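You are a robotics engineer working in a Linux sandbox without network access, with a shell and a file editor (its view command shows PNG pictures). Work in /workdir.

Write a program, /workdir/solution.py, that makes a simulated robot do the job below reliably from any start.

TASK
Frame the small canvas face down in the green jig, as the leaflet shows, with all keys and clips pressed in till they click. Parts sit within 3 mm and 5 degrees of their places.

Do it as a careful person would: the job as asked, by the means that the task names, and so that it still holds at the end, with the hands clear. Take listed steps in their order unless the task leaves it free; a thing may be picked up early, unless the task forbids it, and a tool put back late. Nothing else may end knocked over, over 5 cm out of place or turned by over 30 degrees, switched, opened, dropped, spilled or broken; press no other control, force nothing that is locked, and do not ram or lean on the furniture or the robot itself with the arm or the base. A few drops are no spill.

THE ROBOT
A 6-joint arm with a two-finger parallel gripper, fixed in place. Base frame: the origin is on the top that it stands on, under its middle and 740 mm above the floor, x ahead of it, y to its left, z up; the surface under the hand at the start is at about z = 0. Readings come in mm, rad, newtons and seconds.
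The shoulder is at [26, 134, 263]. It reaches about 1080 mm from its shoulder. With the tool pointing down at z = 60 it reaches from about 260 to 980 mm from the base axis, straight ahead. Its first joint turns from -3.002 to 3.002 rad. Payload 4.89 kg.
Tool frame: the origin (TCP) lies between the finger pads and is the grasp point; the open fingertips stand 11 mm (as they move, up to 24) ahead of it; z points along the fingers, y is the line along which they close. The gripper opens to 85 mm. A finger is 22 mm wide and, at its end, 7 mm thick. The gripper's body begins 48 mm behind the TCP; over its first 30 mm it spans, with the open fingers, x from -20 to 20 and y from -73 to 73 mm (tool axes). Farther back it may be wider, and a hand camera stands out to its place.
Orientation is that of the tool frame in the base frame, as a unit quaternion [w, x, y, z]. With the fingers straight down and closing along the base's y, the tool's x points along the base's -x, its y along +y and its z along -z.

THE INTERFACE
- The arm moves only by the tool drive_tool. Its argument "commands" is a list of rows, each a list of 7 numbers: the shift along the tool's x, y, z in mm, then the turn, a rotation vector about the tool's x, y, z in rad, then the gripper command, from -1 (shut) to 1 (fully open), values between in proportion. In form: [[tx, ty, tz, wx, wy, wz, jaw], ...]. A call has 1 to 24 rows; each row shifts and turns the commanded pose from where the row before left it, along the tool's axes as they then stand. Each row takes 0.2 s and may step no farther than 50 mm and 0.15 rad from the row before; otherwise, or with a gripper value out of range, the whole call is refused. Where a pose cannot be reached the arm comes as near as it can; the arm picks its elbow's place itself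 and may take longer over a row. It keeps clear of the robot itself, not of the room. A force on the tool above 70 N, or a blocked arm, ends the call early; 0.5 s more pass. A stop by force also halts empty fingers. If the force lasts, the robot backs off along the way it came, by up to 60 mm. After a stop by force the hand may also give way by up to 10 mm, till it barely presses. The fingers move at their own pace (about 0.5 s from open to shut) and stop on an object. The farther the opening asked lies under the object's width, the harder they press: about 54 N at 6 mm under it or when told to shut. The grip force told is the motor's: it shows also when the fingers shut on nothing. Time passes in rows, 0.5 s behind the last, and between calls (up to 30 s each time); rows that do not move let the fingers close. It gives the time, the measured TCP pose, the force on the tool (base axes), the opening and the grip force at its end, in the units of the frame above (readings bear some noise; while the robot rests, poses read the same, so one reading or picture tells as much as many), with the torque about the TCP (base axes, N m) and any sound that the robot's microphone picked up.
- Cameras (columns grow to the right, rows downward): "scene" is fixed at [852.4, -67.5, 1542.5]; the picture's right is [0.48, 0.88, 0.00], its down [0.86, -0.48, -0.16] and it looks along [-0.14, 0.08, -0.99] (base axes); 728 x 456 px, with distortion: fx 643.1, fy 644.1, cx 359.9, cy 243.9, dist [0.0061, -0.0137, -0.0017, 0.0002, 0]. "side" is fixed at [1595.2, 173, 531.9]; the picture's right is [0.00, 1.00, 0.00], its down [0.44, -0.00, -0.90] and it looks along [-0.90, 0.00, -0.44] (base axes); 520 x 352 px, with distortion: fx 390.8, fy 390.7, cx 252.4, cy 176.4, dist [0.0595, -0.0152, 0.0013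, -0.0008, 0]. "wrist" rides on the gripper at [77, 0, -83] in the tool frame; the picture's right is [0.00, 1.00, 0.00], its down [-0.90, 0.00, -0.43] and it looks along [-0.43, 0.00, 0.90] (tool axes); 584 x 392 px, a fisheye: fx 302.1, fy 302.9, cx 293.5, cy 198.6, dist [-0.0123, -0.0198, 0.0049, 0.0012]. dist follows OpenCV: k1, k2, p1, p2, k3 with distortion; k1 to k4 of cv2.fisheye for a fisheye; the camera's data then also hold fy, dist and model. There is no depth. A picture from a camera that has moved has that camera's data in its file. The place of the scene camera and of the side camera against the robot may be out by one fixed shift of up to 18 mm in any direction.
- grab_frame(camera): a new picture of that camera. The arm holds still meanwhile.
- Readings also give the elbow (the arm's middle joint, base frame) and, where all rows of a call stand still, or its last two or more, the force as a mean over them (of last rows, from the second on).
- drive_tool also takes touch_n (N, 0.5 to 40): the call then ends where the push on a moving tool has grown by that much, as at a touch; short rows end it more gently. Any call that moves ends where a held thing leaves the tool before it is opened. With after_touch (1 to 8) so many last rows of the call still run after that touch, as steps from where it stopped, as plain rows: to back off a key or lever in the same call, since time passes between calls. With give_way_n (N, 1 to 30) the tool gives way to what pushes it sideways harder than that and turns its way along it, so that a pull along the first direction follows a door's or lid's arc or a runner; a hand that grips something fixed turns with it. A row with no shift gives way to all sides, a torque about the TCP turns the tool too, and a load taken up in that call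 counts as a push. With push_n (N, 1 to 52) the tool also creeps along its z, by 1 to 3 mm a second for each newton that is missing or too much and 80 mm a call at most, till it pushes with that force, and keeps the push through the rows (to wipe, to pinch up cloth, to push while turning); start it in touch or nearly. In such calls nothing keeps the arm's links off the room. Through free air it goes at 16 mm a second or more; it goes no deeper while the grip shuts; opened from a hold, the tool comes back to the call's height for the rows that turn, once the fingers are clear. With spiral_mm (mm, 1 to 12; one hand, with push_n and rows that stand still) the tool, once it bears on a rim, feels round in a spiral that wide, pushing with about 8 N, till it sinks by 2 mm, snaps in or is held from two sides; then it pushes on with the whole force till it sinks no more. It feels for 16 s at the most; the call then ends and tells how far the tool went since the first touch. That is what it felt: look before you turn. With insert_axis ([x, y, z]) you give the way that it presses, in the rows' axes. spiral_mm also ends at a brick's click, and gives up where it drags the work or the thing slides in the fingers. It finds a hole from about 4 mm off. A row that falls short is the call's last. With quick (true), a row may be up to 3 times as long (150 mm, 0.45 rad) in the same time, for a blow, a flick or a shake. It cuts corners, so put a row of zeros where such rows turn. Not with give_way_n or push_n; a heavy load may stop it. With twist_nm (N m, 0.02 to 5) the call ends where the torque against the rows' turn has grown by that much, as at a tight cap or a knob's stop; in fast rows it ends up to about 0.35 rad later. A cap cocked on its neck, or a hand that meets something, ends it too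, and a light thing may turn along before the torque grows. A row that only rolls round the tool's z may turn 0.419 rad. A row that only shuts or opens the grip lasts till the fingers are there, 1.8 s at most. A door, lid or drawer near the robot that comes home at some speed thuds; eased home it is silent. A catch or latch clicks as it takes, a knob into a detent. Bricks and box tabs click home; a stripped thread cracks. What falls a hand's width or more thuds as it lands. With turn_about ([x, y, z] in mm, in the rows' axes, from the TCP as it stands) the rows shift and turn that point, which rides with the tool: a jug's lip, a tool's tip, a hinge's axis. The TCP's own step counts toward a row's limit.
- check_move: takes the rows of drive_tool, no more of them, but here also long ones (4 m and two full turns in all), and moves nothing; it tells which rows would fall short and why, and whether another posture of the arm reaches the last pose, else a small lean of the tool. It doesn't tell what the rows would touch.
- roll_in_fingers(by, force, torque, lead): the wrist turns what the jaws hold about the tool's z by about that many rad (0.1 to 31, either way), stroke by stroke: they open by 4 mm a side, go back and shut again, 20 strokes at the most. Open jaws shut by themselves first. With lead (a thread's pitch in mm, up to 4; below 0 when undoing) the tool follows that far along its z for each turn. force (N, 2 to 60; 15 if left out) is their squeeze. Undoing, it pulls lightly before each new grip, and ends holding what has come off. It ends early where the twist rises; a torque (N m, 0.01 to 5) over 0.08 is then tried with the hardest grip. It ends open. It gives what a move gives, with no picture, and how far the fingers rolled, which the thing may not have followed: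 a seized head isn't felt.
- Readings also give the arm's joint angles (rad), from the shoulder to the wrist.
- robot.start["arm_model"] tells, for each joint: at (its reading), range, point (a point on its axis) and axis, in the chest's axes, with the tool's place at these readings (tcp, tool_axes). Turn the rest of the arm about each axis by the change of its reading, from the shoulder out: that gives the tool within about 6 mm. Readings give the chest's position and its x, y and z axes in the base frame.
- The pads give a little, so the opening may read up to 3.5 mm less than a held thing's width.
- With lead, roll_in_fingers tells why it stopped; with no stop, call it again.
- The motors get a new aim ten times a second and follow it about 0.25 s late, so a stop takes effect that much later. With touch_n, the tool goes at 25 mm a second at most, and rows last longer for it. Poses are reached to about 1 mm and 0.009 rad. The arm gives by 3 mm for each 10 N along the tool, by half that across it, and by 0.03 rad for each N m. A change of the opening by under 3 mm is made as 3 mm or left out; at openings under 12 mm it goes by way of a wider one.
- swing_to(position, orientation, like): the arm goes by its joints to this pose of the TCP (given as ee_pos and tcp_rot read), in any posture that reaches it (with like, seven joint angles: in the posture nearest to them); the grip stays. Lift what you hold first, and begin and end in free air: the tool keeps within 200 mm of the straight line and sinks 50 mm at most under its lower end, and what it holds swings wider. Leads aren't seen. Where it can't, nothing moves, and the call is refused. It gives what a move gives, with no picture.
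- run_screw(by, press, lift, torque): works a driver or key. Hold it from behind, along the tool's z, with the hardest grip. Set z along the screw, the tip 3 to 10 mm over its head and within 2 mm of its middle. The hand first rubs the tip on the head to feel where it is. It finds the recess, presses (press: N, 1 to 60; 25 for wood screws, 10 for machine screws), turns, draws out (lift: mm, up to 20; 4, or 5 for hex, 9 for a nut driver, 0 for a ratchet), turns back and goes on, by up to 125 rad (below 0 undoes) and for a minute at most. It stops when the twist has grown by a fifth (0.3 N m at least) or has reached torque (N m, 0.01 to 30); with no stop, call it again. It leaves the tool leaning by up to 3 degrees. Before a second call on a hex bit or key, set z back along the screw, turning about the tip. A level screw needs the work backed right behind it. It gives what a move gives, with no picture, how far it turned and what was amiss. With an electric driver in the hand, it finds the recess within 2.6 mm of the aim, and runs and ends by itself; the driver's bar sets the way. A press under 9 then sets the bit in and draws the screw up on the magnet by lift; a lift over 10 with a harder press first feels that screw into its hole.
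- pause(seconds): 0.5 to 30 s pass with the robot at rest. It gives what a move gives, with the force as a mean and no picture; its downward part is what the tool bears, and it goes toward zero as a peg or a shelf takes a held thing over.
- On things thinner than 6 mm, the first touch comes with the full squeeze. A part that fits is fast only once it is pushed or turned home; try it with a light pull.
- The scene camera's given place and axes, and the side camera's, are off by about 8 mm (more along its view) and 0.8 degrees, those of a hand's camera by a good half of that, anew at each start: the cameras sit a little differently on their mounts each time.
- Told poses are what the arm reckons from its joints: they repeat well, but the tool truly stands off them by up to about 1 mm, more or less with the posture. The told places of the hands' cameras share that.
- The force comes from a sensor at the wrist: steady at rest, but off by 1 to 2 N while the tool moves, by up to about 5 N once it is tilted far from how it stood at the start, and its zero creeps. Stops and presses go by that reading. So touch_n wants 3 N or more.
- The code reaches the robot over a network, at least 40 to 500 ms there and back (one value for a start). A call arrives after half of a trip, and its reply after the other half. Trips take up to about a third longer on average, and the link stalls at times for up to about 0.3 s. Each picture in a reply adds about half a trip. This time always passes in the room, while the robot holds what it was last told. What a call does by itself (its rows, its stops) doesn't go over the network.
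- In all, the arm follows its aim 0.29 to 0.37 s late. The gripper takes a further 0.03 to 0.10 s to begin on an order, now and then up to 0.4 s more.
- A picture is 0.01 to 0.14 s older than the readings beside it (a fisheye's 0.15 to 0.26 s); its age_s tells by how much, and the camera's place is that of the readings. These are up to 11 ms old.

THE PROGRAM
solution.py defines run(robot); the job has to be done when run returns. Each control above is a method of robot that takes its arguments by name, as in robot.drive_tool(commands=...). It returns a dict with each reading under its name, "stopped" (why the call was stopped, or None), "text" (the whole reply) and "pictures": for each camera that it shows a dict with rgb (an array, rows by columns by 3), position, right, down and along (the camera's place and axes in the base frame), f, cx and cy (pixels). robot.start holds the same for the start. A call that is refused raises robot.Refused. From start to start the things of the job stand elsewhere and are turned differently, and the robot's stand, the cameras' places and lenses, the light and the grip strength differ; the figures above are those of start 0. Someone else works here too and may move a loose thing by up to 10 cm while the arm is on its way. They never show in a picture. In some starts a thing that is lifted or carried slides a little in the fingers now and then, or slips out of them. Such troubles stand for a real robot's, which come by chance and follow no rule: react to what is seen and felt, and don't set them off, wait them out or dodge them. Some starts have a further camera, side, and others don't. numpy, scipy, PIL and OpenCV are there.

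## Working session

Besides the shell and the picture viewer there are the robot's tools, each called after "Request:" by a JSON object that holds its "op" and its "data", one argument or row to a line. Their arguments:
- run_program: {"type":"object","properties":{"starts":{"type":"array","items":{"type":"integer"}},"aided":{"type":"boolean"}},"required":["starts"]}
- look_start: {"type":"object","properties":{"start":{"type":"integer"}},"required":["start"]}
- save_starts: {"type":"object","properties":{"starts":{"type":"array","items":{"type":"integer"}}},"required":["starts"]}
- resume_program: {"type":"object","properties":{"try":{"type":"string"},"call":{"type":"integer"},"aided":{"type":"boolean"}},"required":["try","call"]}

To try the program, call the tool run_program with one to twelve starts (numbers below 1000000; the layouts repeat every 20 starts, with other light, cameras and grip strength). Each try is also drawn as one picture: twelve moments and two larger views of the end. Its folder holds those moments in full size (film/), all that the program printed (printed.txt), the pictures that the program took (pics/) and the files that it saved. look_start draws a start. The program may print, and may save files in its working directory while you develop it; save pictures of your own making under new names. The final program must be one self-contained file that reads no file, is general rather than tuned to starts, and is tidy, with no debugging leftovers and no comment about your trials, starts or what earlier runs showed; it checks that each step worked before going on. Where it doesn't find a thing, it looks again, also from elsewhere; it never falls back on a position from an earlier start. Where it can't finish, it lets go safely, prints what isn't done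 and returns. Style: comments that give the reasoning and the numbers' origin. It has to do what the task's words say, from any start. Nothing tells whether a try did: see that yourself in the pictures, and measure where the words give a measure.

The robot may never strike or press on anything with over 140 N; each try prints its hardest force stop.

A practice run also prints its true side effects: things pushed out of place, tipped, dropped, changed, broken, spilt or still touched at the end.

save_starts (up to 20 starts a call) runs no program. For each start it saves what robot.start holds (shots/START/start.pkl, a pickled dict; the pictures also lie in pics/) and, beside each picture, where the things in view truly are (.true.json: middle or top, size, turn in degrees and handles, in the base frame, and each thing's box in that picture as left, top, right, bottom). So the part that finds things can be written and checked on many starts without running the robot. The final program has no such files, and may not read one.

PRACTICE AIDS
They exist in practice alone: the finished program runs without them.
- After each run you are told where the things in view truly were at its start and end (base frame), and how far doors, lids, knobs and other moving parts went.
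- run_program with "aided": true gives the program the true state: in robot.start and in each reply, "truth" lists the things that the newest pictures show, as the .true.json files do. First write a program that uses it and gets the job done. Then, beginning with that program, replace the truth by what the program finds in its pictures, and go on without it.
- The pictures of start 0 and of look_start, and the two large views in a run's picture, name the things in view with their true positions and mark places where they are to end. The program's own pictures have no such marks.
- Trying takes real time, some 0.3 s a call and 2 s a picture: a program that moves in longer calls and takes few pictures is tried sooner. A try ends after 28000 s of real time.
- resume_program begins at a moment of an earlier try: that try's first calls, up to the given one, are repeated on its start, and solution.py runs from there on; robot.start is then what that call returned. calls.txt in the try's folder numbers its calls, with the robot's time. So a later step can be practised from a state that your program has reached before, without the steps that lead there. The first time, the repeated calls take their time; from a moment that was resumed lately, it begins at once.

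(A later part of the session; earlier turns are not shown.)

```bash
cd /workdir; cat src/p3*; cat src/p4*
```

```text
# ----------------------------------------------------------------------------------------
# Pictures
# ----------------------------------------------------------------------------------------

def wiggle(x):
    """A small change of pose: three shifts, then three turns."""
    return shift(*x[:3]) @ turn(*x[3:6])


class View:
    """One picture with its camera. `mount` corrects the told place of the camera."""

    def __init__(self, picture, mount=np.eye(4), gain=1.0):
        self.rgb = picture["rgb"].astype(np.float32) * np.float32(gain)
        self.told = np.eye(4)
        self.told[:3] = np.column_stack([picture[k] for k in ("right", "down", "along", "position")])
        self.pose = self.told @ mount
        self.focal = np.array([picture["f"], picture.get("fy", picture["f"])])
        self.middle = np.array([picture["cx"], picture["cy"]])
        self.bend = picture.get("dist", np.zeros(5))
        self.fisheye = picture.get("model") == "fisheye"
        rows, columns = np.indices(self.rgb.shape[:2])
        # The fisheye's picture fades to black a little over 1 rad from its axis.
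        self.usable = (np.hypot(columns - self.middle[0], rows - self.middle[1])
                       < 1.02 * self.focal[0]).astype(np.uint8)
        self.usable[:3] = self.usable[-3:] = self.usable[:, :3] = self.usable[:, -3:] = 0
        self.field = self.usable  # what the hand leaves in view

    def project(self, points, pose=None):
        pose = self.pose if pose is None else pose
        p = (points - pose[:3, 3]) @ pose[:3, :3]
        off, k = np.hypot(p[..., 0], p[..., 1]) + 1e-9, self.bend
        angle = np.minimum(np.arctan2(off, p[..., 2]), 1.4)
        if self.fisheye:
            a = angle * angle
            radius = angle * (1 + a * (k[0] + a * (k[1] + a * (k[2] + a * k[3]))))
        else:
            radius = np.tan(angle)  # the fixed camera only gives first guesses
        return self.middle + self.focal * p[..., :2] * (radius / off)[..., None]

    def scale(self, point):
        """Pixels to the mm at a point."""
        return self.focal[0] / norm(point - self.pose[:3, 3])

    def hide(self, points, margin=3):
        hull = cv2.convexHull(self.project(points).round().astype(np.int32))
        cv2.fillConvexPoly(self.usable, hull, 0)
        cv2.polylines(self.usable, [hull], True, 0, 2 * margin + 1)

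    def hide_sheet(self, box):
        """Piece by piece, as the lens bends a long edge."""
        count = np.ceil(box.half / 35).astype(int)
        for piece in lattice(*map(range, count)):
            corners = (2 * (piece + lattice([0, 1], [0, 1], [0, 1])) / count - 1) * box.half
            self.hide(apply(box.pose, corners), 1)

    def hide_hand(self, tool, opening):
        fingers = finger_points(opening)
        for side in (-1, 1):
            self.hide(apply(tool, fingers[side * fingers[:, 1] > 0]))
            linkage = lattice([-18, 18], side * np.array([opening / 2 + 3, opening / 2 + 32]),
                              [finger_reach(opening) - 37, -60])
            self.hide(apply(tool, linkage))
        self.hide(apply(tool, lattice([-20, 20], [-60, 60], [-48, -60])))
        self.field = self.usable.copy()

    def shows(self, pixels):
        column, row = np.moveaxis(pixels.round().astype(int), -1, 0)
        return self.usable[row.clip(0, len(self.usable) - 1), column.clip(0, self.usable.shape[1] - 1)] > 0

    def channel(self, mix):
        return self.rgb @ np.float32(mix)

    def from_above(self, image, points):
        """The image as it lies on a grid of points, and where that is in view."""
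        pixels = self.project(points).astype(np.float32)
        return cv2.remap(image, pixels[..., 0], pixels[..., 1], cv2.INTER_LINEAR), self.shows(pixels)


def ground_grid(pose, size, cell):
    """Points of a grid round a pose; columns run along its x, rows along its y."""
    x, y = (np.arange(-round(s / 2 / cell), round(s / 2 / cell) + 1) * cell for s in size)
    return apply(pose, np.dstack([*np.meshgrid(x, y), np.zeros((len(y), len(x)))]))


class Outline:
    """Edges of a thing's flat faces, as points with their outward directions. The face is
    the brighter side of each edge in the colour mix. `holes` are dark within. With
    `pale_sides` an edge does not show where the side below it is in view."""

    def __init__(self, mix, faces, holes=(), spacing=8.0, pale_sides=False):
        self.mix, self.faces, self.holes, self.pale_sides = mix, faces, holes, pale_sides
        points, outward = [], []
        for corners, sign in [(f, 1) for f in faces] + [(h, -1) for h in holes]:
            corners = np.asarray(corners, float)
            following = np.roll(corners, -1, 0)
            normal = np.cross(corners, following).sum(0)
            for a, b in zip(corners, following):
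                count = max(1, round(norm(b - a) / min(spacing, max(2.5, norm(b - a) / 4))))
                out = np.cross(b - a, normal) * sign
                points += [a + (b - a) * t for t in np.linspace(0, 1, count + 2)[1:-1]]
                outward += [out / norm(out)] * count
        self.points, self.outward = np.array(points), np.array(outward)


def find_edges(view, image, points, outward, along, reach):
    """For points on a model's edges: the picture's edges within `reach` mm of them.
    Returns the places, the edges' normals, and which points were seen and found."""
    pixels = view.project(points)
    tangent = view.project(points + 0.5 * along) - pixels
    normal = tangent[:, ::-1] * [1, -1] / norm(tangent, axis=1, keepdims=True)
    stride = np.sum(normal * (view.project(points + outward) - pixels), 1)
    normal *= np.sign(stride)[:, None]
    span = np.clip(np.abs(stride) * reach, 1.5, 30.0)
    steps = np.arange(-math.ceil(span.max()) - 2, math.ceil(span.max()) + 2.1, 0.5)
    probes = pixels[:, None] + normal[:, None] * steps[:, None]
    profile = map_coordinates(image, [probes[..., 1], probes[..., 0]], order=1, mode="nearest")
    drop = profile[:, :-4] - profile[:, 4:]  # over 2 pixels
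    steps = steps[2:-2]
    peak = (drop >= np.roll(drop, 1, 1)) & (drop > np.roll(drop, -1, 1)) & (np.abs(steps) <= span[:, None])
    best = np.argmax(peak * drop * (1 - 0.4 * (steps / span[:, None]) ** 2).clip(0), 1).clip(1, len(steps) - 2)
    index = np.arange(len(points))
    before, top, after = (drop[index, best + k] for k in (-1, 0, 1))
    offset = steps[best] + 0.25 * (before - after) / np.minimum(before - 2 * top + after, -1e-6)
    seen = view.shows(pixels)
    places = pixels + normal * offset.clip(-31, 31)[:, None]
    # An edge must drop by a sixth of the bright side, which grain and wood figure do not.
    found = seen & peak[index, best] & (top > 0.16 * profile[index, best] + 3) & view.shows(places)
    return places, normal, seen, found


def fit_outline(outline, pose, views, leeway, reaches=(6, 3, 1.5, 1.5), mount_leeway=None):
    """Moves a pose till the outline lies on the edges in the views. `leeway` is how far each
    of its six freedoms is expected to be off; `mount_leeway` frees the camera's mount too.
    Returns the pose, the share of the visible edge points that agree, and the mount's change."""
    spread = np.r_[leeway, np.zeros(6) if mount_leeway is None else mount_leeway]
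    free = np.flatnonzero(spread)
    images = [cv2.GaussianBlur(view.channel(outline.mix), (0, 0), 0.7) for view in views]
    x, share = np.zeros(12), 0.0
    for reach in reaches:
        now, mount = pose @ wiggle(x), wiggle(x[6:])
        points, outward = apply(now, outline.points), outline.outward @ now[:3, :3].T
        edges = []
        for view, image in zip(views, images):
            kept, view.pose = view.pose, view.pose @ mount
            places, normal, seen, found = find_edges(view, image, points, outward, np.cross(now[:3, 2], outward), reach)
            if outline.pale_sides:
                seen &= np.sum((view.pose[:3, 3] - points) * outward, 1) < 0
            edges.append((places, normal, seen, found & seen))
            view.pose = kept

        def misses(x):
            points, mount = apply(pose @ wiggle(x), outline.points), wiggle(x[6:])
            return np.concatenate([np.sum((view.project(points[found], view.pose @ mount) - places[found])
                                          * normal[found], 1)
                                   for view, (places, normal, _, found) in zip(views, edges)])

        miss = misses(x)
        if len(miss) < 8:
            return pose, 0.0, np.eye(4)
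        slopes = np.column_stack([(misses(x + 0.01 * spread[k] * np.eye(12)[k]) - miss) / 0.01 for k in free])
        step = np.zeros(len(free))
        for width in np.geomspace(max(0.5, reach), 0.4, 8):  # outliers lose weight bit by bit
            weight = 4 / (1 + ((miss + slopes @ step) / width) ** 2) / (1 + width ** 2)
            step = -np.linalg.solve(slopes.T * weight @ slopes + np.eye(len(free)),
                                    slopes.T * weight @ miss + x[free] / spread[free])
        x[free] += step * spread[free]
        share = np.sum(np.abs(misses(x)) < 1.2) / sum(seen.sum() for _, _, seen, _ in edges)
    return pose @ wiggle(x), share, wiggle(x[6:])


# ----------------------------------------------------------------------------------------
# The things: sizes in mm, measured with the hand camera and the jaws
# ----------------------------------------------------------------------------------------

# Colour mixes (red, green, blue) in which a material stands out from its surroundings.
WOOD = (1.0, -0.7, 1.0)    # brass and the green plate come out as dark as the bench
WHITE = (0.0, 0.0, 1.0)    # wood and brass have little blue
BRASS = (0.3, 0.7, -1.0)   # grey and white come out near zero
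BENCH_GREY = 60.0          # pictures are scaled so that the bench is this bright

# The jig is screwed to the bench; in its axes (x along it, y to the back) the top spans this.
BENCH_MIDDLE, BENCH_HALF = np.array([0.0, 125.0]), np.array([600.0, 350.0])
PLATE_TOP, BLOCK_TOP = 12.0, 22.2
MOULDING_WIDTH, MOULDING_HEIGHT, LIP_WIDTH, LIP_HEIGHT = 34.0, 24.0, 7.0, 6.0
FRAME_LENGTH, FRAME_WIDTH = 310.0, 250.0
FRAME_TOP = PLATE_TOP + MOULDING_HEIGHT
HOLE_OFFSET = 2.0  # the clip's hole lies so far inward of a moulding's middle line
KEY_HEIGHT, CANVAS_HEIGHT, CLOTH_TOP, CROSSBAR_WIDTH, STRETCHER_WIDTH = 16.0, 18.0, 3.0, 22.0, 28.0
KNOB_WIDTH, KNOB_TOP, TAB_THICKNESS, PIN_LENGTH = 14.0, 12.0, 1.6, 10.0
# The leaflet's origin is the middle of its front edge; BOARD has y up its face.
BOARD = shift(z=2.0) @ turn(x=rad(60))
BOARD_WIDTH, BOARD_LENGTH, FOOT_DEPTH = 420.0, 303.0, 193.0


def at_height(corners, z):
    return np.c_[corners, np.full(len(corners), z)]


def rectangle(x0, x1, y0, y1, z):
    return at_height([(x0, y0), (x1, y0), (x1, y1), (x0, y1)], z)


def circle(x, y, radius, z, sides=10):
    angles = np.arange(sides) * math.tau / sides
    return at_height(np.c_[x + radius * np.cos(angles), y + radius * np.sin(angles)], z)


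def moulding_outline(length):
    """Origin under the middle of the body, y toward the lip. Each mitre has half a dovetail
    slot, 10.4 deep, that widens from 7.6 to 15."""
    middle = np.array([length / 2 - 17, 0.0])
    along, into = np.array([-1, 1]) / math.sqrt(2), np.array([-1, -1]) / math.sqrt(2)
    end = np.array([(length / 2, -17), middle - 3.8 * along, middle - 7.5 * along + 10.4 * into,
                    middle + 7.5 * along + 10.4 * into, middle + 3.8 * along, (length / 2 - 34, 17)])
    return Outline(WOOD, [at_height(np.vstack([end, end[::-1] * [-1, 1]]), MOULDING_HEIGHT)],
                   [circle(0, HOLE_OFFSET, 3.4, MOULDING_HEIGHT)], spacing=20)


BLOCK = np.array([(155.8, 125.8), (105.8, 125.8), (105.8, 143.4), (173.4, 143.4), (173.4, 75.8), (155.8, 75.8)])
JIG = Outline(WOOD, [at_height(BLOCK * corner, BLOCK_TOP) for corner in lattice([-1, 1], [-1, 1])])
NOTCH = np.array([(180, 75.8), (155.8, 75.8), (155.8, 125.8), (105.8, 125.8), (105.8, 150)])
GREEN_FACE = at_height(np.vstack([NOTCH, NOTCH[::-1] * [-1, 1], -NOTCH, NOTCH[::-1] * [1, -1]]), 0)
MOULDINGS = {length: moulding_outline(length) for length in (FRAME_LENGTH, FRAME_WIDTH)}
HOLDER = Outline(WOOD, [rectangle(-105, 105, -25, 25, 16)], [circle(x, 0, 3.7, 16) for x in (-75, -25, 25, 75)])
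CANVAS = Outline(WHITE, [rectangle(-120, 120, -90, 90, CANVAS_HEIGHT)], pale_sides=True)
LEAFLET = Outline(WHITE, [rectangle(-BOARD_WIDTH / 2, BOARD_WIDTH / 2, 0, BOARD_LENGTH, 0)], spacing=15)
SLOT = Outline(WOOD, [], [at_height([(10.4, -7.5), (10.4, 7.5), (0, 3.8), (-10.4, 7.5), (-10.4, -7.5), (0, -3.8)], 0)])
HOLE = Outline(WOOD, [], [circle(0, 0, 3.3, 0, 16)])
KEY_FACE = Outline(WHITE, [at_height([(10, -7.2), (10, 7.2), (0, 3.6), (-10, 7.2), (-10, -7.2), (0, -3.6)], 8)])
FRAME = Outline(WOOD, [rectangle(-155, 155, -125, 125, FRAME_TOP)],
                [rectangle(-121, 121, -91, 91, FRAME_TOP)], spacing=12)


class Solid:
    """A small part made of convex prisms, to be drawn and compared with pictures. Each
    prism comes with an anchor; drawing the far anchors first hides what should be hidden."""

    def __init__(self, mix, prisms, attitudes):
        self.mix, self.attitudes = mix, attitudes
        self.anchors = np.array([anchor for _, _, _, anchor in prisms], float)
        self.corners, self.faces, normals = np.zeros((0, 3)), [], []
        for k, (base, z0, z1, _) in enumerate(prisms):
            base, n, first = np.asarray(base, float)[:, :2], len(base), len(self.corners)
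            self.corners = np.vstack([self.corners, at_height(base, z0), at_height(base, z1)])
            faces = [np.arange(n), n + np.arange(n)]
            faces += [np.array([i, (i + 1) % n, n + (i + 1) % n, n + i]) for i in range(n)]
            self.faces += [(k, first + face) for face in faces]
            sides = np.cross(at_height(np.roll(base, -1, 0) - base, 0), UP)
            normals += [-UP, UP, *(sides / norm(sides, axis=1, keepdims=True))]
        self.normals = np.array(normals)
        self.on_face = self.corners[[face[0] for _, face in self.faces]]
        self.middle = (self.corners.min(0) + self.corners.max(0)) / 2

    def resting(self, attitude, point):
        """The pose with its middle over a point and its lowest corner at that point's height."""
        corners = apply(attitude, self.corners - self.middle)
        return shift(*point) @ shift(z=-corners[:, 2].min()) @ attitude @ shift(*-self.middle)

    def draw(self, view, pose, origin, size):
        """Two layers for a square of the picture: cover, and light from above."""
        eye = apply(inv(pose), view.pose[:3, 3])
        pixels = (((view.project(apply(pose, self.corners)) - origin) * 3 + 1) * 16).round().astype(np.int32)
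        light = (self.normals @ pose[2, :3]).clip(0) * 255
        facing = np.sum((eye - self.on_face) * self.normals, 1) > 0
        layers = np.zeros((3 * size, 3 * size, 2), np.uint8)
        for prism in np.argsort(-norm(self.anchors - eye, axis=1)):
            for (k, face), shown, shade in zip(self.faces, facing, light):
                if k == prism and shown:
                    cv2.fillConvexPoly(layers, pixels[face], (255, shade), shift=4)
        small = cv2.resize(layers, (size, size), interpolation=cv2.INTER_AREA)
        return cv2.GaussianBlur(small.astype(np.float32) / 255, (0, 0), 1.1)


# The key's origin is its middle, x its long axis. It stands, lies on a side or is on end.
KEY = Solid(WHITE, [([(0, -3.6), (10, -7.2), (10, 7.2), (0, 3.6)], -8, 8, (5, 0, 0)),
                    ([(0, 3.6), (-10, 7.2), (-10, -7.2), (0, -3.6)], -8, 8, (-5, 0, 0))],
            [np.eye(4), turn(x=math.pi / 2), turn(y=math.pi / 2)])
# The clip's origin is on its pin, under the tab; x runs along the tab, z toward the knob.
# It lies on either side, leans on something or stands on its knob; it rests on its pin and
# either end of the tab, hangs on an edge, or rests on its knob with the tab straight up.
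CLIP = Solid(BRASS, [(circle(0, 0, 2.8, 0, 12), -PIN_LENGTH, 0, (0, 0, -0.8)),
                     (rectangle(-7, 27, -7, 7, 0), 0, TAB_THICKNESS, (0, 0, 0.8)),
                     (circle(0, 0, KNOB_WIDTH / 2, 0, 16), TAB_THICKNESS, KNOB_TOP, (0, 0, 2.4))],
             [turn(x=rad(a)) for a in (90, -90, 125, -125, 55, -55, 180)] + [turn(y=rad(a)) for a in (22, 0, -66, -90)])


BARS = [cv2.line(np.zeros((31, 31), np.uint8), (round(15 - 15 * math.cos(a)), round(15 - 15 * math.sin(a))),
                 (round(15 + 15 * math.cos(a)), round(15 + 15 * math.sin(a))), 1) for a in np.radians(range(0, 180, 10))]
BAR_CELL = 1.5  # mm a pixel, which makes the bars longer than any small part


def backdrop(image):
    """What is long or wide in an image: bench, plate, mouldings and their edges."""
    return np.max([cv2.morphologyEx(image, cv2.MORPH_OPEN, bar) for bar in BARS], 0)


class Patch:
    """The square of a picture round a small part, in that part's colour mix, less the backdrop.
    What is darker than the backdrop says nothing: shadows, or white for a brass part."""

    def __init__(self, view, solid, point, radius):
        self.view, self.solid = view, solid
        self.size = 2 * math.ceil(radius * view.scale(point)) + 1
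        self.origin = view.project(point).round() - self.size // 2
        margin = math.ceil(30 * view.scale(point))
        steps = np.arange(-margin, self.size + margin)
        pixels = self.origin + np.dstack(np.meshgrid(steps, steps))
        image = cv2.remap(cv2.GaussianBlur(view.channel(solid.mix), (0, 0), 0.7), pixels.astype(np.float32), None, cv2.INTER_NEAREST)
        usable = view.shows(pixels)
        image[~usable] = np.percentile(image[usable], 30) if usable.any() else 0.0
        cells = round(len(steps) / view.scale(point) / BAR_CELL)
        behind = backdrop(cv2.resize(image, (cells, cells), interpolation=cv2.INTER_AREA))
        inner = np.s_[margin:-margin, margin:-margin]
        self.image, self.usable = np.maximum(image - cv2.resize(behind, image.shape), 0)[inner], usable[inner]

    def draw(self, pose):
        return self.solid.draw(self.view, pose, self.origin, self.size)

    def near(self, pose, margin=4.0):
        """The pixels on and just round the part, so that its neighbours do not count."""
        cover = (self.draw(pose)[..., 0] < 0.3).astype(np.uint8)
        return self.usable & (cv2.distanceTransform(cover, cv2.DIST_L2, 3) < margin * self.view.scale(pose[:3, 3]))

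    def colour(self, pose):
        """Mean colour of the brighter third of what the part covers."""
        row, column = np.nonzero((self.draw(pose)[..., 0] > 0.6) & self.usable)
        colours = self.view.rgb[row + int(self.origin[1]), column + int(self.origin[0])]
        return colours[np.argsort(-colours[:, 1])[:1 + len(colours) // 3]].mean(0) if len(colours) else np.ones(3)

    def misses(self, pose, pixels):
        """What the drawing leaves unexplained; the squares sum to 1 where it explains nothing."""
        wanted = self.image[pixels] - self.image[pixels].mean()
        layers = self.draw(pose)[pixels]
        layers = layers - layers.mean(0)
        weights = np.linalg.solve(layers.T @ layers + 1e-3 * np.eye(2), layers.T @ wanted)
        if weights.sum() < 0:
            weights *= 0
        return (wanted - layers @ weights) / (norm(wanted) + 1e-6)


def fit_solid(solid, pose, views, leeway, rounds=6):
    """Moves a pose, about the part's middle and along the base axes, till the drawing matches
    the views. Returns it with the share of the contrast that it explains."""
    centre = apply(pose, solid.middle)
    pivot = shift(*centre)
    patches = [Patch(view, solid, centre, 28) for view in views]
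    spread, free = np.array(leeway, float), np.flatnonzero(leeway)
    probe = np.array([0.35, 0.35, 0.35, 0.03, 0.03, 0.03])  # about a pixel's worth each

    def placed(x):
        return pivot @ wiggle(x) @ inv(pivot) @ pose

    x, match = np.zeros(6), 0.0
    for _ in range(rounds):
        areas = [(patch, patch.near(placed(x))) for patch in patches]
        areas = [(patch, pixels) for patch, pixels in areas if pixels.sum() > 40]
        if not areas:
            return pose, 0.0

        def misses(x):
            return np.concatenate([patch.misses(placed(x), pixels) for patch, pixels in areas])

        miss = misses(x)
        match = 1 - miss @ miss / len(areas)
        slopes = np.column_stack([(misses(x + d) - misses(x - d)) / 2 for d in np.diag(probe)[free]])
        prior = 0.03 * probe[free] / spread[free]
        step = -np.linalg.solve(slopes.T @ slopes + np.diag(prior ** 2),
                                slopes.T @ miss + prior ** 2 * x[free] / probe[free])
        x[free] += (1.3 * step).clip(-5, 5) * probe[free]
        if np.abs(step).max() < 0.15:
            break
    return placed(x), match


def search_solid(solid, point, view, attitudes, reach=12.0, keep=4):
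    """Tries each attitude at each turn near a point of the ground: [(match, pose)], best first."""
    centre = point + 8 * UP
    wide = Patch(view, solid, centre, 22 + reach)
    margin = round(reach * view.scale(centre))
    along_ground = inv((view.project(centre + np.eye(3)[:2]) - view.project(centre)).T)
    found = []
    for attitude in attitudes:
        tries = []
        for yaw in np.arange(0, math.tau, rad(15)):
            pose = solid.resting(turn(z=yaw) @ attitude, point)
            layers = solid.draw(view, pose, wide.origin + margin, wide.size - 2 * margin)
            # Bright on the lit faces, dark in a band round them, nothing asked farther out.
            look = layers[..., 1] + 0.15 * layers[..., 0]
            look -= cv2.GaussianBlur(look, (0, 0), 3 * view.scale(centre))
            _, score, _, spot = cv2.minMaxLoc(cv2.matchTemplate(wide.image, look / norm(look), cv2.TM_CCORR))
            tries.append((score, shift(*along_ground @ (np.array(spot) - margin)) @ pose))
        found += sorted(tries, key=lambda t: -t[0])[:2]
    found.sort(key=lambda t: -t[0])
    fits = [fit_solid(solid, pose, [view], (3, 3, 0, 0, 0, 0.3), 4)[::-1] for _, pose in found[:keep]]
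    return sorted(fits, key=lambda t: -t[0])


def fit_freely(solid, pose, views):
    """For a small part that may lean or hang on something: each attitude that suits the first
    view is slid along the line of sight till it suits the second, then set free altogether."""
    centre, fits = apply(pose, solid.middle), []
    ground = np.r_[centre[:2], apply(pose, solid.corners)[:, 2].min()]
    for _, guess in search_solid(solid, ground, views[0], solid.attitudes, keep=7):
        sight = apply(guess, solid.middle) - views[0].pose[:3, 3]
        patch = Patch(views[1], solid, apply(guess, solid.middle), 44)
        slid = [shift(*sight * height / sight[2]) @ guess for height in np.arange(-20, 21, 1.5)]
        guess = max(slid, key=lambda pose: np.sum(patch.image * patch.draw(pose).sum(-1)))
        fits.append(fit_solid(solid, guess, views, (3, 3, 3, 0.25, 0.25, 0.25), 10))
    return max(fits, key=lambda fit: fit[1])
```

```bash
cd /workdir; cat src/p5*; cat dev/edge.py
```

```text
# ----------------------------------------------------------------------------------------
# Finding things in pictures
# ----------------------------------------------------------------------------------------

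class Kind:
    """A sort of thing: its look (an Outline or a Solid), the least distance between the middles
    of two of them, and boxes (low, high) that fill it."""

    def __init__(self, name, look, apart, *boxes):
        self.name, self.look, self.apart, self.boxes = name, look, apart, boxes
        self.small = isinstance(look, Solid)
        self.middle = (np.min([low for low, _ in boxes], 0) + np.max([high for _, high in boxes], 0)) / 2


def moulding_kind(name, length):
    half = length / 2
    return Kind(name, MOULDINGS[length], 28, ((-half + 5, -17, 0), (half - 5, 0, MOULDING_HEIGHT)),
                ((-half + 22, 0, 0), (half - 22, 17, MOULDING_HEIGHT)),
                ((-half + 36, 17, 0), (half - 36, 17 + LIP_WIDTH, LIP_HEIGHT)))


LONG, SHORT = moulding_kind("long moulding", FRAME_LENGTH), moulding_kind("short moulding", FRAME_WIDTH)
RACK = Kind("clip holder", HOLDER, 45, ((-105, -25, 0), (105, 25, 16)))
PICTURE = Kind("canvas", CANVAS, 150, ((-120, -90, 0), (120, 90, CLOTH_TOP)),  # cloth, then the five bars
               *[((x0, y0, 0), (x1, y1, CANVAS_HEIGHT)) for x0, x1, y0, y1 in
                 ((-120, -92, -90, 90), (92, 120, -90, 90), (-92, 92, -90, -62), (-92, 92, 62, 90), (-11, 11, -62, 62))])
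KEYS = Kind("key", KEY, 16, ((-10, -7.2, -8), (10, 7.2, 8)))
CLIPS = Kind("clip", CLIP, 16, ((-7, -7, 0), (27, 7, TAB_THICKNESS)), ((-7, -7, 0), (7, 7, KNOB_TOP)),
             ((-3, -3, -PIN_LENGTH), (3, 3, 0)))


class Thing:
    def __init__(self, kind, pose, match, view):
        self.kind, self.pose, self.match, self.view = kind, pose, match, view
        self.placed = False
        self.sure = False  # seen whole and from above
        self.failures = 0

    @property
    def point(self):
        return apply(self.pose, self.kind.middle)

    def boxes(self, pose=None):
        return [Box(self.pose if pose is None else pose, low, high) for low, high in self.kind.boxes]

    def points(self, pose=None):
        return np.vstack([box.points(8 if self.kind.small else 24) for box in self.boxes(pose)])


def match_shape(chart, cell, face, angles, band):
    """For each cell of a chart: how well a face centred there fits at its best turn (mean
    inside less mean in a band round it), and that turn."""
    half = math.ceil((norm(face[:, :2], axis=1).max() + band) / cell) + 1
    padded = cv2.copyMakeBorder(chart, half, half, half, half, cv2.BORDER_CONSTANT, value=0)
    best, turns = np.full(chart.shape, -np.inf, np.float32), np.zeros(chart.shape)
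    for angle in angles:
        inside = np.zeros((2 * half + 1,) * 2, np.uint8)
        corners = apply(turn(z=angle), face)[:, :2] / cell + half
        cv2.fillPoly(inside, [(corners * 16).round().astype(np.int32)], 1, shift=4)
        gap = cv2.distanceTransform(1 - inside, cv2.DIST_L2, 3) * cell
        around = (gap > 0) & (gap <= band)
        score = cv2.matchTemplate(padded, np.float32(inside / inside.sum() - around / around.sum()), cv2.TM_CCORR)
        turns[score > best] = angle
        best = np.maximum(best, score)
    return best, turns


def peaks(score, window, least, count):
    top = (score >= cv2.dilate(score, np.ones((window, window), np.uint8))) & (score > least)
    return sorted(map(tuple, np.argwhere(top)), key=lambda cell: -score[cell])[:count]


def find_jig(views):
    """The green plate, 360 by 300. The ratio of green to red is used because a colour cast
    only shifts it as a whole. The blocks then give the exact pose."""
    grid = ground_grid(shift(*views[0].pose[:2, 3], PLATE_TOP), (1700, 1700), 8.0)
    total, count = np.zeros(grid.shape[:2], np.float32), 1e-3
    for view in views:
        smooth = np.log(cv2.GaussianBlur(view.rgb, (0, 0), 1.5) + 8)
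        green, shown = view.from_above(smooth[..., 1] - smooth[..., 0], grid)
        total, count = total + green * shown, count + shown
    green = total / count - np.median((total / count)[count > 0.5])
    chart = np.float32(((5 * green).clip(0, 1) - 0.4) * (count > 0.5))
    score, turns = match_shape(chart, 8.0, GREEN_FACE, np.radians(range(0, 180, 2)), 20)
    for cell in peaks(score, 21, 0.4, 3):
        pose, share, _ = fit_outline(JIG, level([*grid[cell][:2], 0], turns[cell]), views,
                                     (10, 10, 0, 0, 0, 0.05), (14, 10, 6, 4, 4), (3, 3, 3, 0.007, 0.007, 0.007))
        if share > 0.45:
            return pose
    return None


def find_leaflet(views, jig, guess=None):
    """The white board, standing beside one of the jig's long sides (or near a guess). Tried
    on a coarse grid of poses, then on finer ones, then fitted by its edges."""
    def ring(out):
        corners = rectangle(-BOARD_WIDTH / 2 - out, BOARD_WIDTH / 2 + out, -out, BOARD_LENGTH + out, 0)
        return np.vstack([np.linspace(a, b, 8, endpoint=False) for a, b in zip(corners, np.roll(corners, -1, 0))])

    charts = []
    for view in views:
        white = cv2.morphologyEx(view.rgb.min(2), cv2.MORPH_CLOSE, np.ones((7, 7)))  # wipes the print
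        charts.append((cv2.GaussianBlur(white, (0, 0), 1.5) / 40 - 3).clip(-0.5, 0.5) * view.usable)

    def best(poses, margin):
        points = apply(BOARD, np.vstack([ring(-margin), ring(-70), ring(margin)]))
        points = points @ poses[:, :3, :3].transpose(0, 2, 1) + poses[:, None, :3, 3]
        score = 0
        for view, chart in zip(views, charts):
            pixels = view.project(points).astype(np.float32)
            score = score + cv2.remap(chart, pixels, None, cv2.INTER_LINEAR) @ np.repeat([1, 0.5, -1], 32)
        return poses[score.argmax()]

    def around(pose, across, along, step, angle, count):
        spots = lattice(np.arange(-across, across + 1, step), np.arange(-along, along + 1, step), [0])
        return np.array([pose @ turn(z=k * angle) for k in range(-count, count + 1)])[:, None] + \
            np.array([shift(*pose[:3, :3] @ spot) - np.eye(4) for spot in spots])

    guesses = [jig @ turn(z=k * math.pi) @ shift(y=270) for k in (0, 1)] if guess is None else [guess]
    pose = best(np.concatenate([around(g, 240, 140, 20, rad(5), 6).reshape(-1, 4, 4) for g in guesses]), 22)
    pose = best(around(pose, 28, 28, 4, rad(1), 7).reshape(-1, 4, 4), 7)
    board, share, _ = fit_outline(LEAFLET, pose @ BOARD, views, (5, 5, 5, 0.004, 0.02, 0.02), (6, 4, 3, 3))
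    foot = board @ inv(BOARD)
    return level([*foot[:2, 3], 0], yaw_of(foot)), share


def shows_holes(view, outline, pose):
    """Whether a hole is dark where there should be one. It tells a long moulding from a short
    one when an end is hidden."""
    darkness = []
    for hole in outline.holes:
        pixels = view.project(apply(pose, hole.mean(0) + np.array([(0, 0, 0), (8, 0, 0), (-8, 0, 0)])))
        if view.shows(pixels).all():
            inside, *beside = map_coordinates(view.rgb[..., 0], pixels.T[::-1], order=1)
            darkness.append(inside / (min(beside) + 1))
    return not outline.holes or min(darkness, default=1) < 0.75


def find_large(view, bench, kinds, taken):
    """Mouldings, holder and canvas, by the shapes of their top faces. `taken` are the boxes of
    what is known to stand there for good; they count neither for nor against a shape."""
    centre = (apply(inv(bench), view.pose[:3, 3] + view.pose[2, 3] * view.pose[:3, 2]) * [1, 1, 0])
    grid = ground_grid(bench @ shift(*centre) @ shift(z=22), (840, 840), 3.0)
    rgb, shown = view.from_above(cv2.GaussianBlur(view.rgb, (0, 0), 0.8), grid)
    on_bench = np.all(np.abs(apply(inv(bench), grid)[..., :2] - BENCH_MIDDLE) < BENCH_HALF, -1)
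    known = np.zeros(view.usable.shape, np.uint8)
    for box in taken:
        cv2.fillConvexPoly(known, cv2.convexHull(view.project(box.points(40)).round().astype(np.int32)), 1)
    shown &= on_bench & (view.from_above(known, grid)[0] == 0)
    # Wood is 2 to 3 times as bright as the bench, with at least 1.35 times as much red as blue.
    red, _, blue = np.moveaxis(rgb + 1, -1, 0)
    charts = {WOOD: (red / BENCH_GREY - 1.3).clip(0, 1) * (6 * (red / blue - 1.15)).clip(0, 1),
              WHITE: (1.5 * (blue / BENCH_GREY - 1.2)).clip(0, 1)}
    found = []
    for kind in kinds:
        chart = np.float32((charts[kind.look.mix] - 0.4) * shown)
        if chart.max() < 0.2:
            continue
        angles = np.radians(range(0, 360 if kind in (LONG, SHORT) else 180, 3))
        score, turns = match_shape(chart, 3.0, kind.look.faces[0], angles, 12)
        for cell in peaks(score, 9, 0.35, 6):
            pose = level([*grid[cell][:2], 0], turns[cell] + yaw_of(bench))
            for guess in [pose, pose @ turn(z=math.pi)][:1 + (kind in (LONG, SHORT))]:
                fitted, share, _ = fit_outline(kind.look, guess, [view], (6, 5, 0, 0, 0, 0.04), (9, 5, 3, 2))
                tilted, more, _ = fit_outline(kind.look, fitted, [view], (4, 4, 10, 0.1, 0.1, 0.03), (9, 6, 4, 2, 2))
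                if more > share + 0.12:  # it lies on something
                    fitted, share = tilted, more - 0.05
                in_view = view.shows(view.project(apply(fitted, kind.look.points))).mean() > 0.6
                if share > 0.68 and in_view and shows_holes(view, kind.look, fitted):
                    found.append(Thing(kind, fitted, share, view))
    kept = []
    for thing in sorted(found, key=lambda t: -t.match):
        # Only a moulding that lies across another can share its ground.
        if not any(box.gap(np.r_[thing.point[:2], other.pose[2, 3] + 2]) < 5
                   and (abs(thing.pose[:3, 0] @ other.pose[:3, 0]) > 0.97 or other.kind is PICTURE)
                   for other in kept for box in other.boxes()):
            kept.append(thing)
    return kept


def find_small(view, bench, kind, ground_at, ruled_out):
    """Keys or clips: spots of their colour, each then compared with drawings of the part."""
    reach = 0.9 * view.pose[2, 3] + 40
    grid = ground_grid(shift(*view.pose[:2, 3] + 0.5 * view.pose[2, 3] * view.pose[:2, 2], 12), (2 * reach,) * 2, BAR_CELL)
    chart, shown = view.from_above(view.channel(kind.look.mix), grid)
    # Cut off by the hand or the picture's edge, the end of a block looks like a small part.
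    inner = shown & (cv2.erode(view.from_above(view.field, grid)[0], np.ones((19, 19))) > 0)
    inner &= np.all(np.abs(apply(inv(bench), grid)[..., :2] - BENCH_MIDDLE) < BENCH_HALF, -1)
    if not inner.any():
        return []
    chart[~shown] = np.percentile(chart[inner], 30)
    smooth = cv2.GaussianBlur(chart, (0, 0), 2.0)
    spots = smooth - backdrop(smooth)
    found = []
    for cell in peaks(np.float32(spots * inner), 13, 22, 14):
        ray, point = grid[cell] - view.pose[:3, 3], grid[cell]
        for _ in range(2):
            ground = ground_at(point)
            point = grid[cell] + ray * (ground + 11 - grid[cell][2]) / ray[2]
        if ruled_out(kind, point) or any(norm(thing.point - point) < 16 for thing in found):
            continue
        match, pose = search_solid(kind.look, np.r_[point[:2], ground], view, kind.look.attitudes)[0]
        # Splashes of paint have the size of these parts, but are duller or of another hue.
        red, green, blue = Patch(view, kind.look, apply(pose, kind.middle), 22).colour(pose) + 1
        if kind is KEYS:
            match -= max(0, 140 - green) / 150 + 2 * max(0, abs(red / blue - 1.07) - 0.09)
        else:
            match -= max(0, 110 - green) / 300 + 2 * max(0, 0.48 - (green - blue) / max(red - blue, 1))
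        if match > 0.64 and view.shows(view.project(apply(pose, kind.look.corners))).mean() > 0.55:
            found.append(Thing(kind, pose, match, view))
    return found


def knob_offset(view, top, across):
    """How far along the jaws' line a held clip's knob, bright between the dark pads, is seen
    from where it is reckoned to be."""
    offsets = np.arange(-2, 2.01, 0.1)
    probes = top + (offsets[:, None] + [-7.4, -6.2, 6.2, 7.4])[..., None] * across
    image = cv2.GaussianBlur(view.channel((1, 0, -0.5)), (0, 0), 0.7)
    return offsets[np.argmax([-1, 1, 1, -1] @ map_coordinates(image, view.project(probes).T[::-1], order=1))]


def tab_heading(view, hole):
    """Which way the tab of a clip standing in a hole points, and how clearly. Polished brass
    can be as pale as the wood, so this goes by the tab's three edges, not its colour."""
    image = cv2.GaussianBlur(view.rgb, (0, 0), 0.7)
    edges = [((x, 7 * side, 0), (0, 0.7, 0)) for x in range(9, 27) for side in (-1, 1)]
    edges += [((27, y, 0), (0.7, 0, 0)) for y in range(-6, 7)]
    points, across = (np.array(column, float) for column in zip(*edges))
    yaws, scores = np.radians(np.arange(0, 360, 0.5)), []
    for yaw in yaws:
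        pose = level(hole + (TAB_THICKNESS + 0.6) * UP, yaw)
        pixels = view.project(apply(pose, np.stack([points - across, points + across]))).astype(np.float32)
        one, other = cv2.remap(image, pixels, None, cv2.INTER_LINEAR)
        scores.append(np.sqrt(norm(one - other, axis=1)).mean())
    scores = np.convolve(np.tile(scores, 3), np.hanning(9), "same")[len(yaws):-len(yaws)]
    return yaws[scores.argmax()], scores.max() / np.median(scores)


def draw4(self, view, pose, origin, size):
    eye = apply(inv(pose), view.pose[:3, 3])
    pixels = (((view.project(apply(pose, self.corners)) - origin) * 3 + 1) * 16).round().astype(np.int32)
    normals = self.normals @ pose[:3, :3].T
    light = normals[:, 2].clip(0) * 255
    facing = np.sum((eye - self.on_face) * self.normals, 1) > 0
    layers = np.zeros((3 * size, 3 * size, 4), np.uint8)
    for prism in np.argsort(-norm(self.anchors - eye, axis=1)):
        for (k, face), shown, shade, own in zip(self.faces, facing, light, self.normals):
            if k == prism and shown:
                cv2.fillConvexPoly(layers, pixels[face], (255, shade, 255 * abs(own[2]), 255 * (k % 2) * (self is CLIP)), shift=4)
    small = cv2.resize(layers, (size, size), interpolation=cv2.INTER_AREA)
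    return cv2.GaussianBlur(small.astype(np.float32) / 255, (0, 0), 1.1)

def edge_field(image, floor):
    dx, dy = (cv2.Sobel(image, cv2.CV_32F, *d, scale=1 / 8) for d in ((1, 0), (0, 1)))
    xx, yy, xy = (np.einsum("ijk,ijk->ij", a, b) for a, b in ((dx, dx), (dy, dy), (dx, dy)))
    return np.dstack([xx - yy, 2 * xy]) / (cv2.GaussianBlur(xx + yy, (0, 0), 1.5) + floor ** 2)[..., None]

FLOOR, MFLOOR = 0.03, 0.15
class EdgePatch:
    def __init__(self, view, solid, point, radius):
        self.view, self.solid = view, solid
        self.size = 2 * math.ceil(radius * view.scale(point)) + 1
        self.origin = view.project(point).round() - self.size // 2
        pixels = self.origin + np.dstack(np.meshgrid(*[np.arange(self.size)] * 2))
        rgb = cv2.remap(view.rgb, pixels.astype(np.float32), None, cv2.INTER_NEAREST, borderMode=cv2.BORDER_REPLICATE)
        self.usable = view.shows(pixels)
        self.image = edge_field(np.log(cv2.GaussianBlur(rgb, (0, 0), 0.7) + 20), FLOOR) * self.usable[..., None]
    def draw(self, pose, margin=0):
        return edge_field(draw4(self.solid, self.view, pose, self.origin + margin, self.size - 2 * margin), MFLOOR)
    def near(self, pose, margin=2.0):
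        cover = (self.solid.draw(self.view, pose, self.origin, self.size)[..., 0] < 0.3).astype(np.uint8)
        return self.usable & (cv2.distanceTransform(cover, cv2.DIST_L2, 3) < margin * self.view.scale(pose[:3, 3]) + 1)
    def misses(self, pose, pixels):
        wanted, drawn = self.image[pixels].ravel(), self.draw(pose)[pixels].ravel()
        return (wanted - drawn * max(wanted @ drawn, 0) / (drawn @ drawn + 1e-6)) / (norm(wanted) + 1e-6)

def fit_edges(solid, pose, views, leeway, rounds=6):
    global Patch
    kept, Patch = Patch, EdgePatch
    try: return fit_solid(solid, pose, views, leeway, rounds)
    finally: Patch = kept

def fib(n):
    k = np.arange(n) + .5; z = 1 - 2 * k / n; a = k * 2.39996
    return np.c_[np.sqrt(1 - z * z) * np.cos(a), np.sqrt(1 - z * z) * np.sin(a), z]
ALL = [righted(np.eye(4), up) for up in fib(40)]

def search_edges(solid, point, view, attitudes, reach=12.0, keep=10):
    wide = EdgePatch(view, solid, point, 22 + reach); s = view.scale(point)
    margin = round(reach * s)
    along_ground = inv((view.project(point + np.eye(3)[:2]) - view.project(point)).T)
    image = cv2.GaussianBlur(wide.image, (0, 0), 0.7 * s)
    found = []
    for attitude in attitudes:
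        tries = []
        for yaw in np.arange(0, math.tau, rad(15)):
            pose = shift(*point) @ turn(z=yaw) @ attitude @ shift(*-solid.middle)
            look = cv2.GaussianBlur(wide.draw(pose, margin), (0, 0), 0.5 * s)
            _, score, _, spot = cv2.minMaxLoc(cv2.matchTemplate(image, look / norm(look), cv2.TM_CCORR))
            tries.append((score, shift(*along_ground @ (np.array(spot) - margin)) @ pose))
        found += sorted(tries, key=lambda t: -t[0])[:2]
    found.sort(key=lambda t: -t[0])
    return found[:keep]

def fit_two(solid, point, views, attitudes, keep=12):
    fits = []
    for score, guess in search_edges(solid, point, views[0], attitudes, keep=keep):
        guess, m1 = fit_edges(solid, guess, views[:1], (3, 3, 0, .3, .3, .3), 4)
        sight = apply(guess, solid.middle) - views[0].pose[:3, 3]
        patch = EdgePatch(views[1], solid, apply(guess, solid.middle), 44)
        slid = [shift(*sight * height / sight[2]) @ guess for height in np.arange(-20, 21, 1.5)]
        guess = max(slid, key=lambda pose: np.sum(patch.image * patch.draw(pose)))
        fits.append(fit_edges(solid, guess, views, (3, 3, 3, 0.25, 0.25, 0.25), 8))
    return sorted(fits, key=lambda fit: -fit[1])

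def overlay(v, solid, pose, P, t, size=200):
    k = 2 * int(30 * v.scale(P)); o = (v.project(P) - k / 2).round()
    im = cv2.resize(cv2.getRectSubPix(bgr(v), (k, k), tuple(map(float, o + (k - 1) / 2))), (size, size), interpolation=cv2.INTER_CUBIC)
    if pose is not None:
        for q in (v.project(apply(pose, solid.corners)) - o + .5) * size / k - .5: cv2.circle(im, tuple(int(x) for x in q.round()), 1, (255, 0, 255), -1)
    return label(im, t)
```

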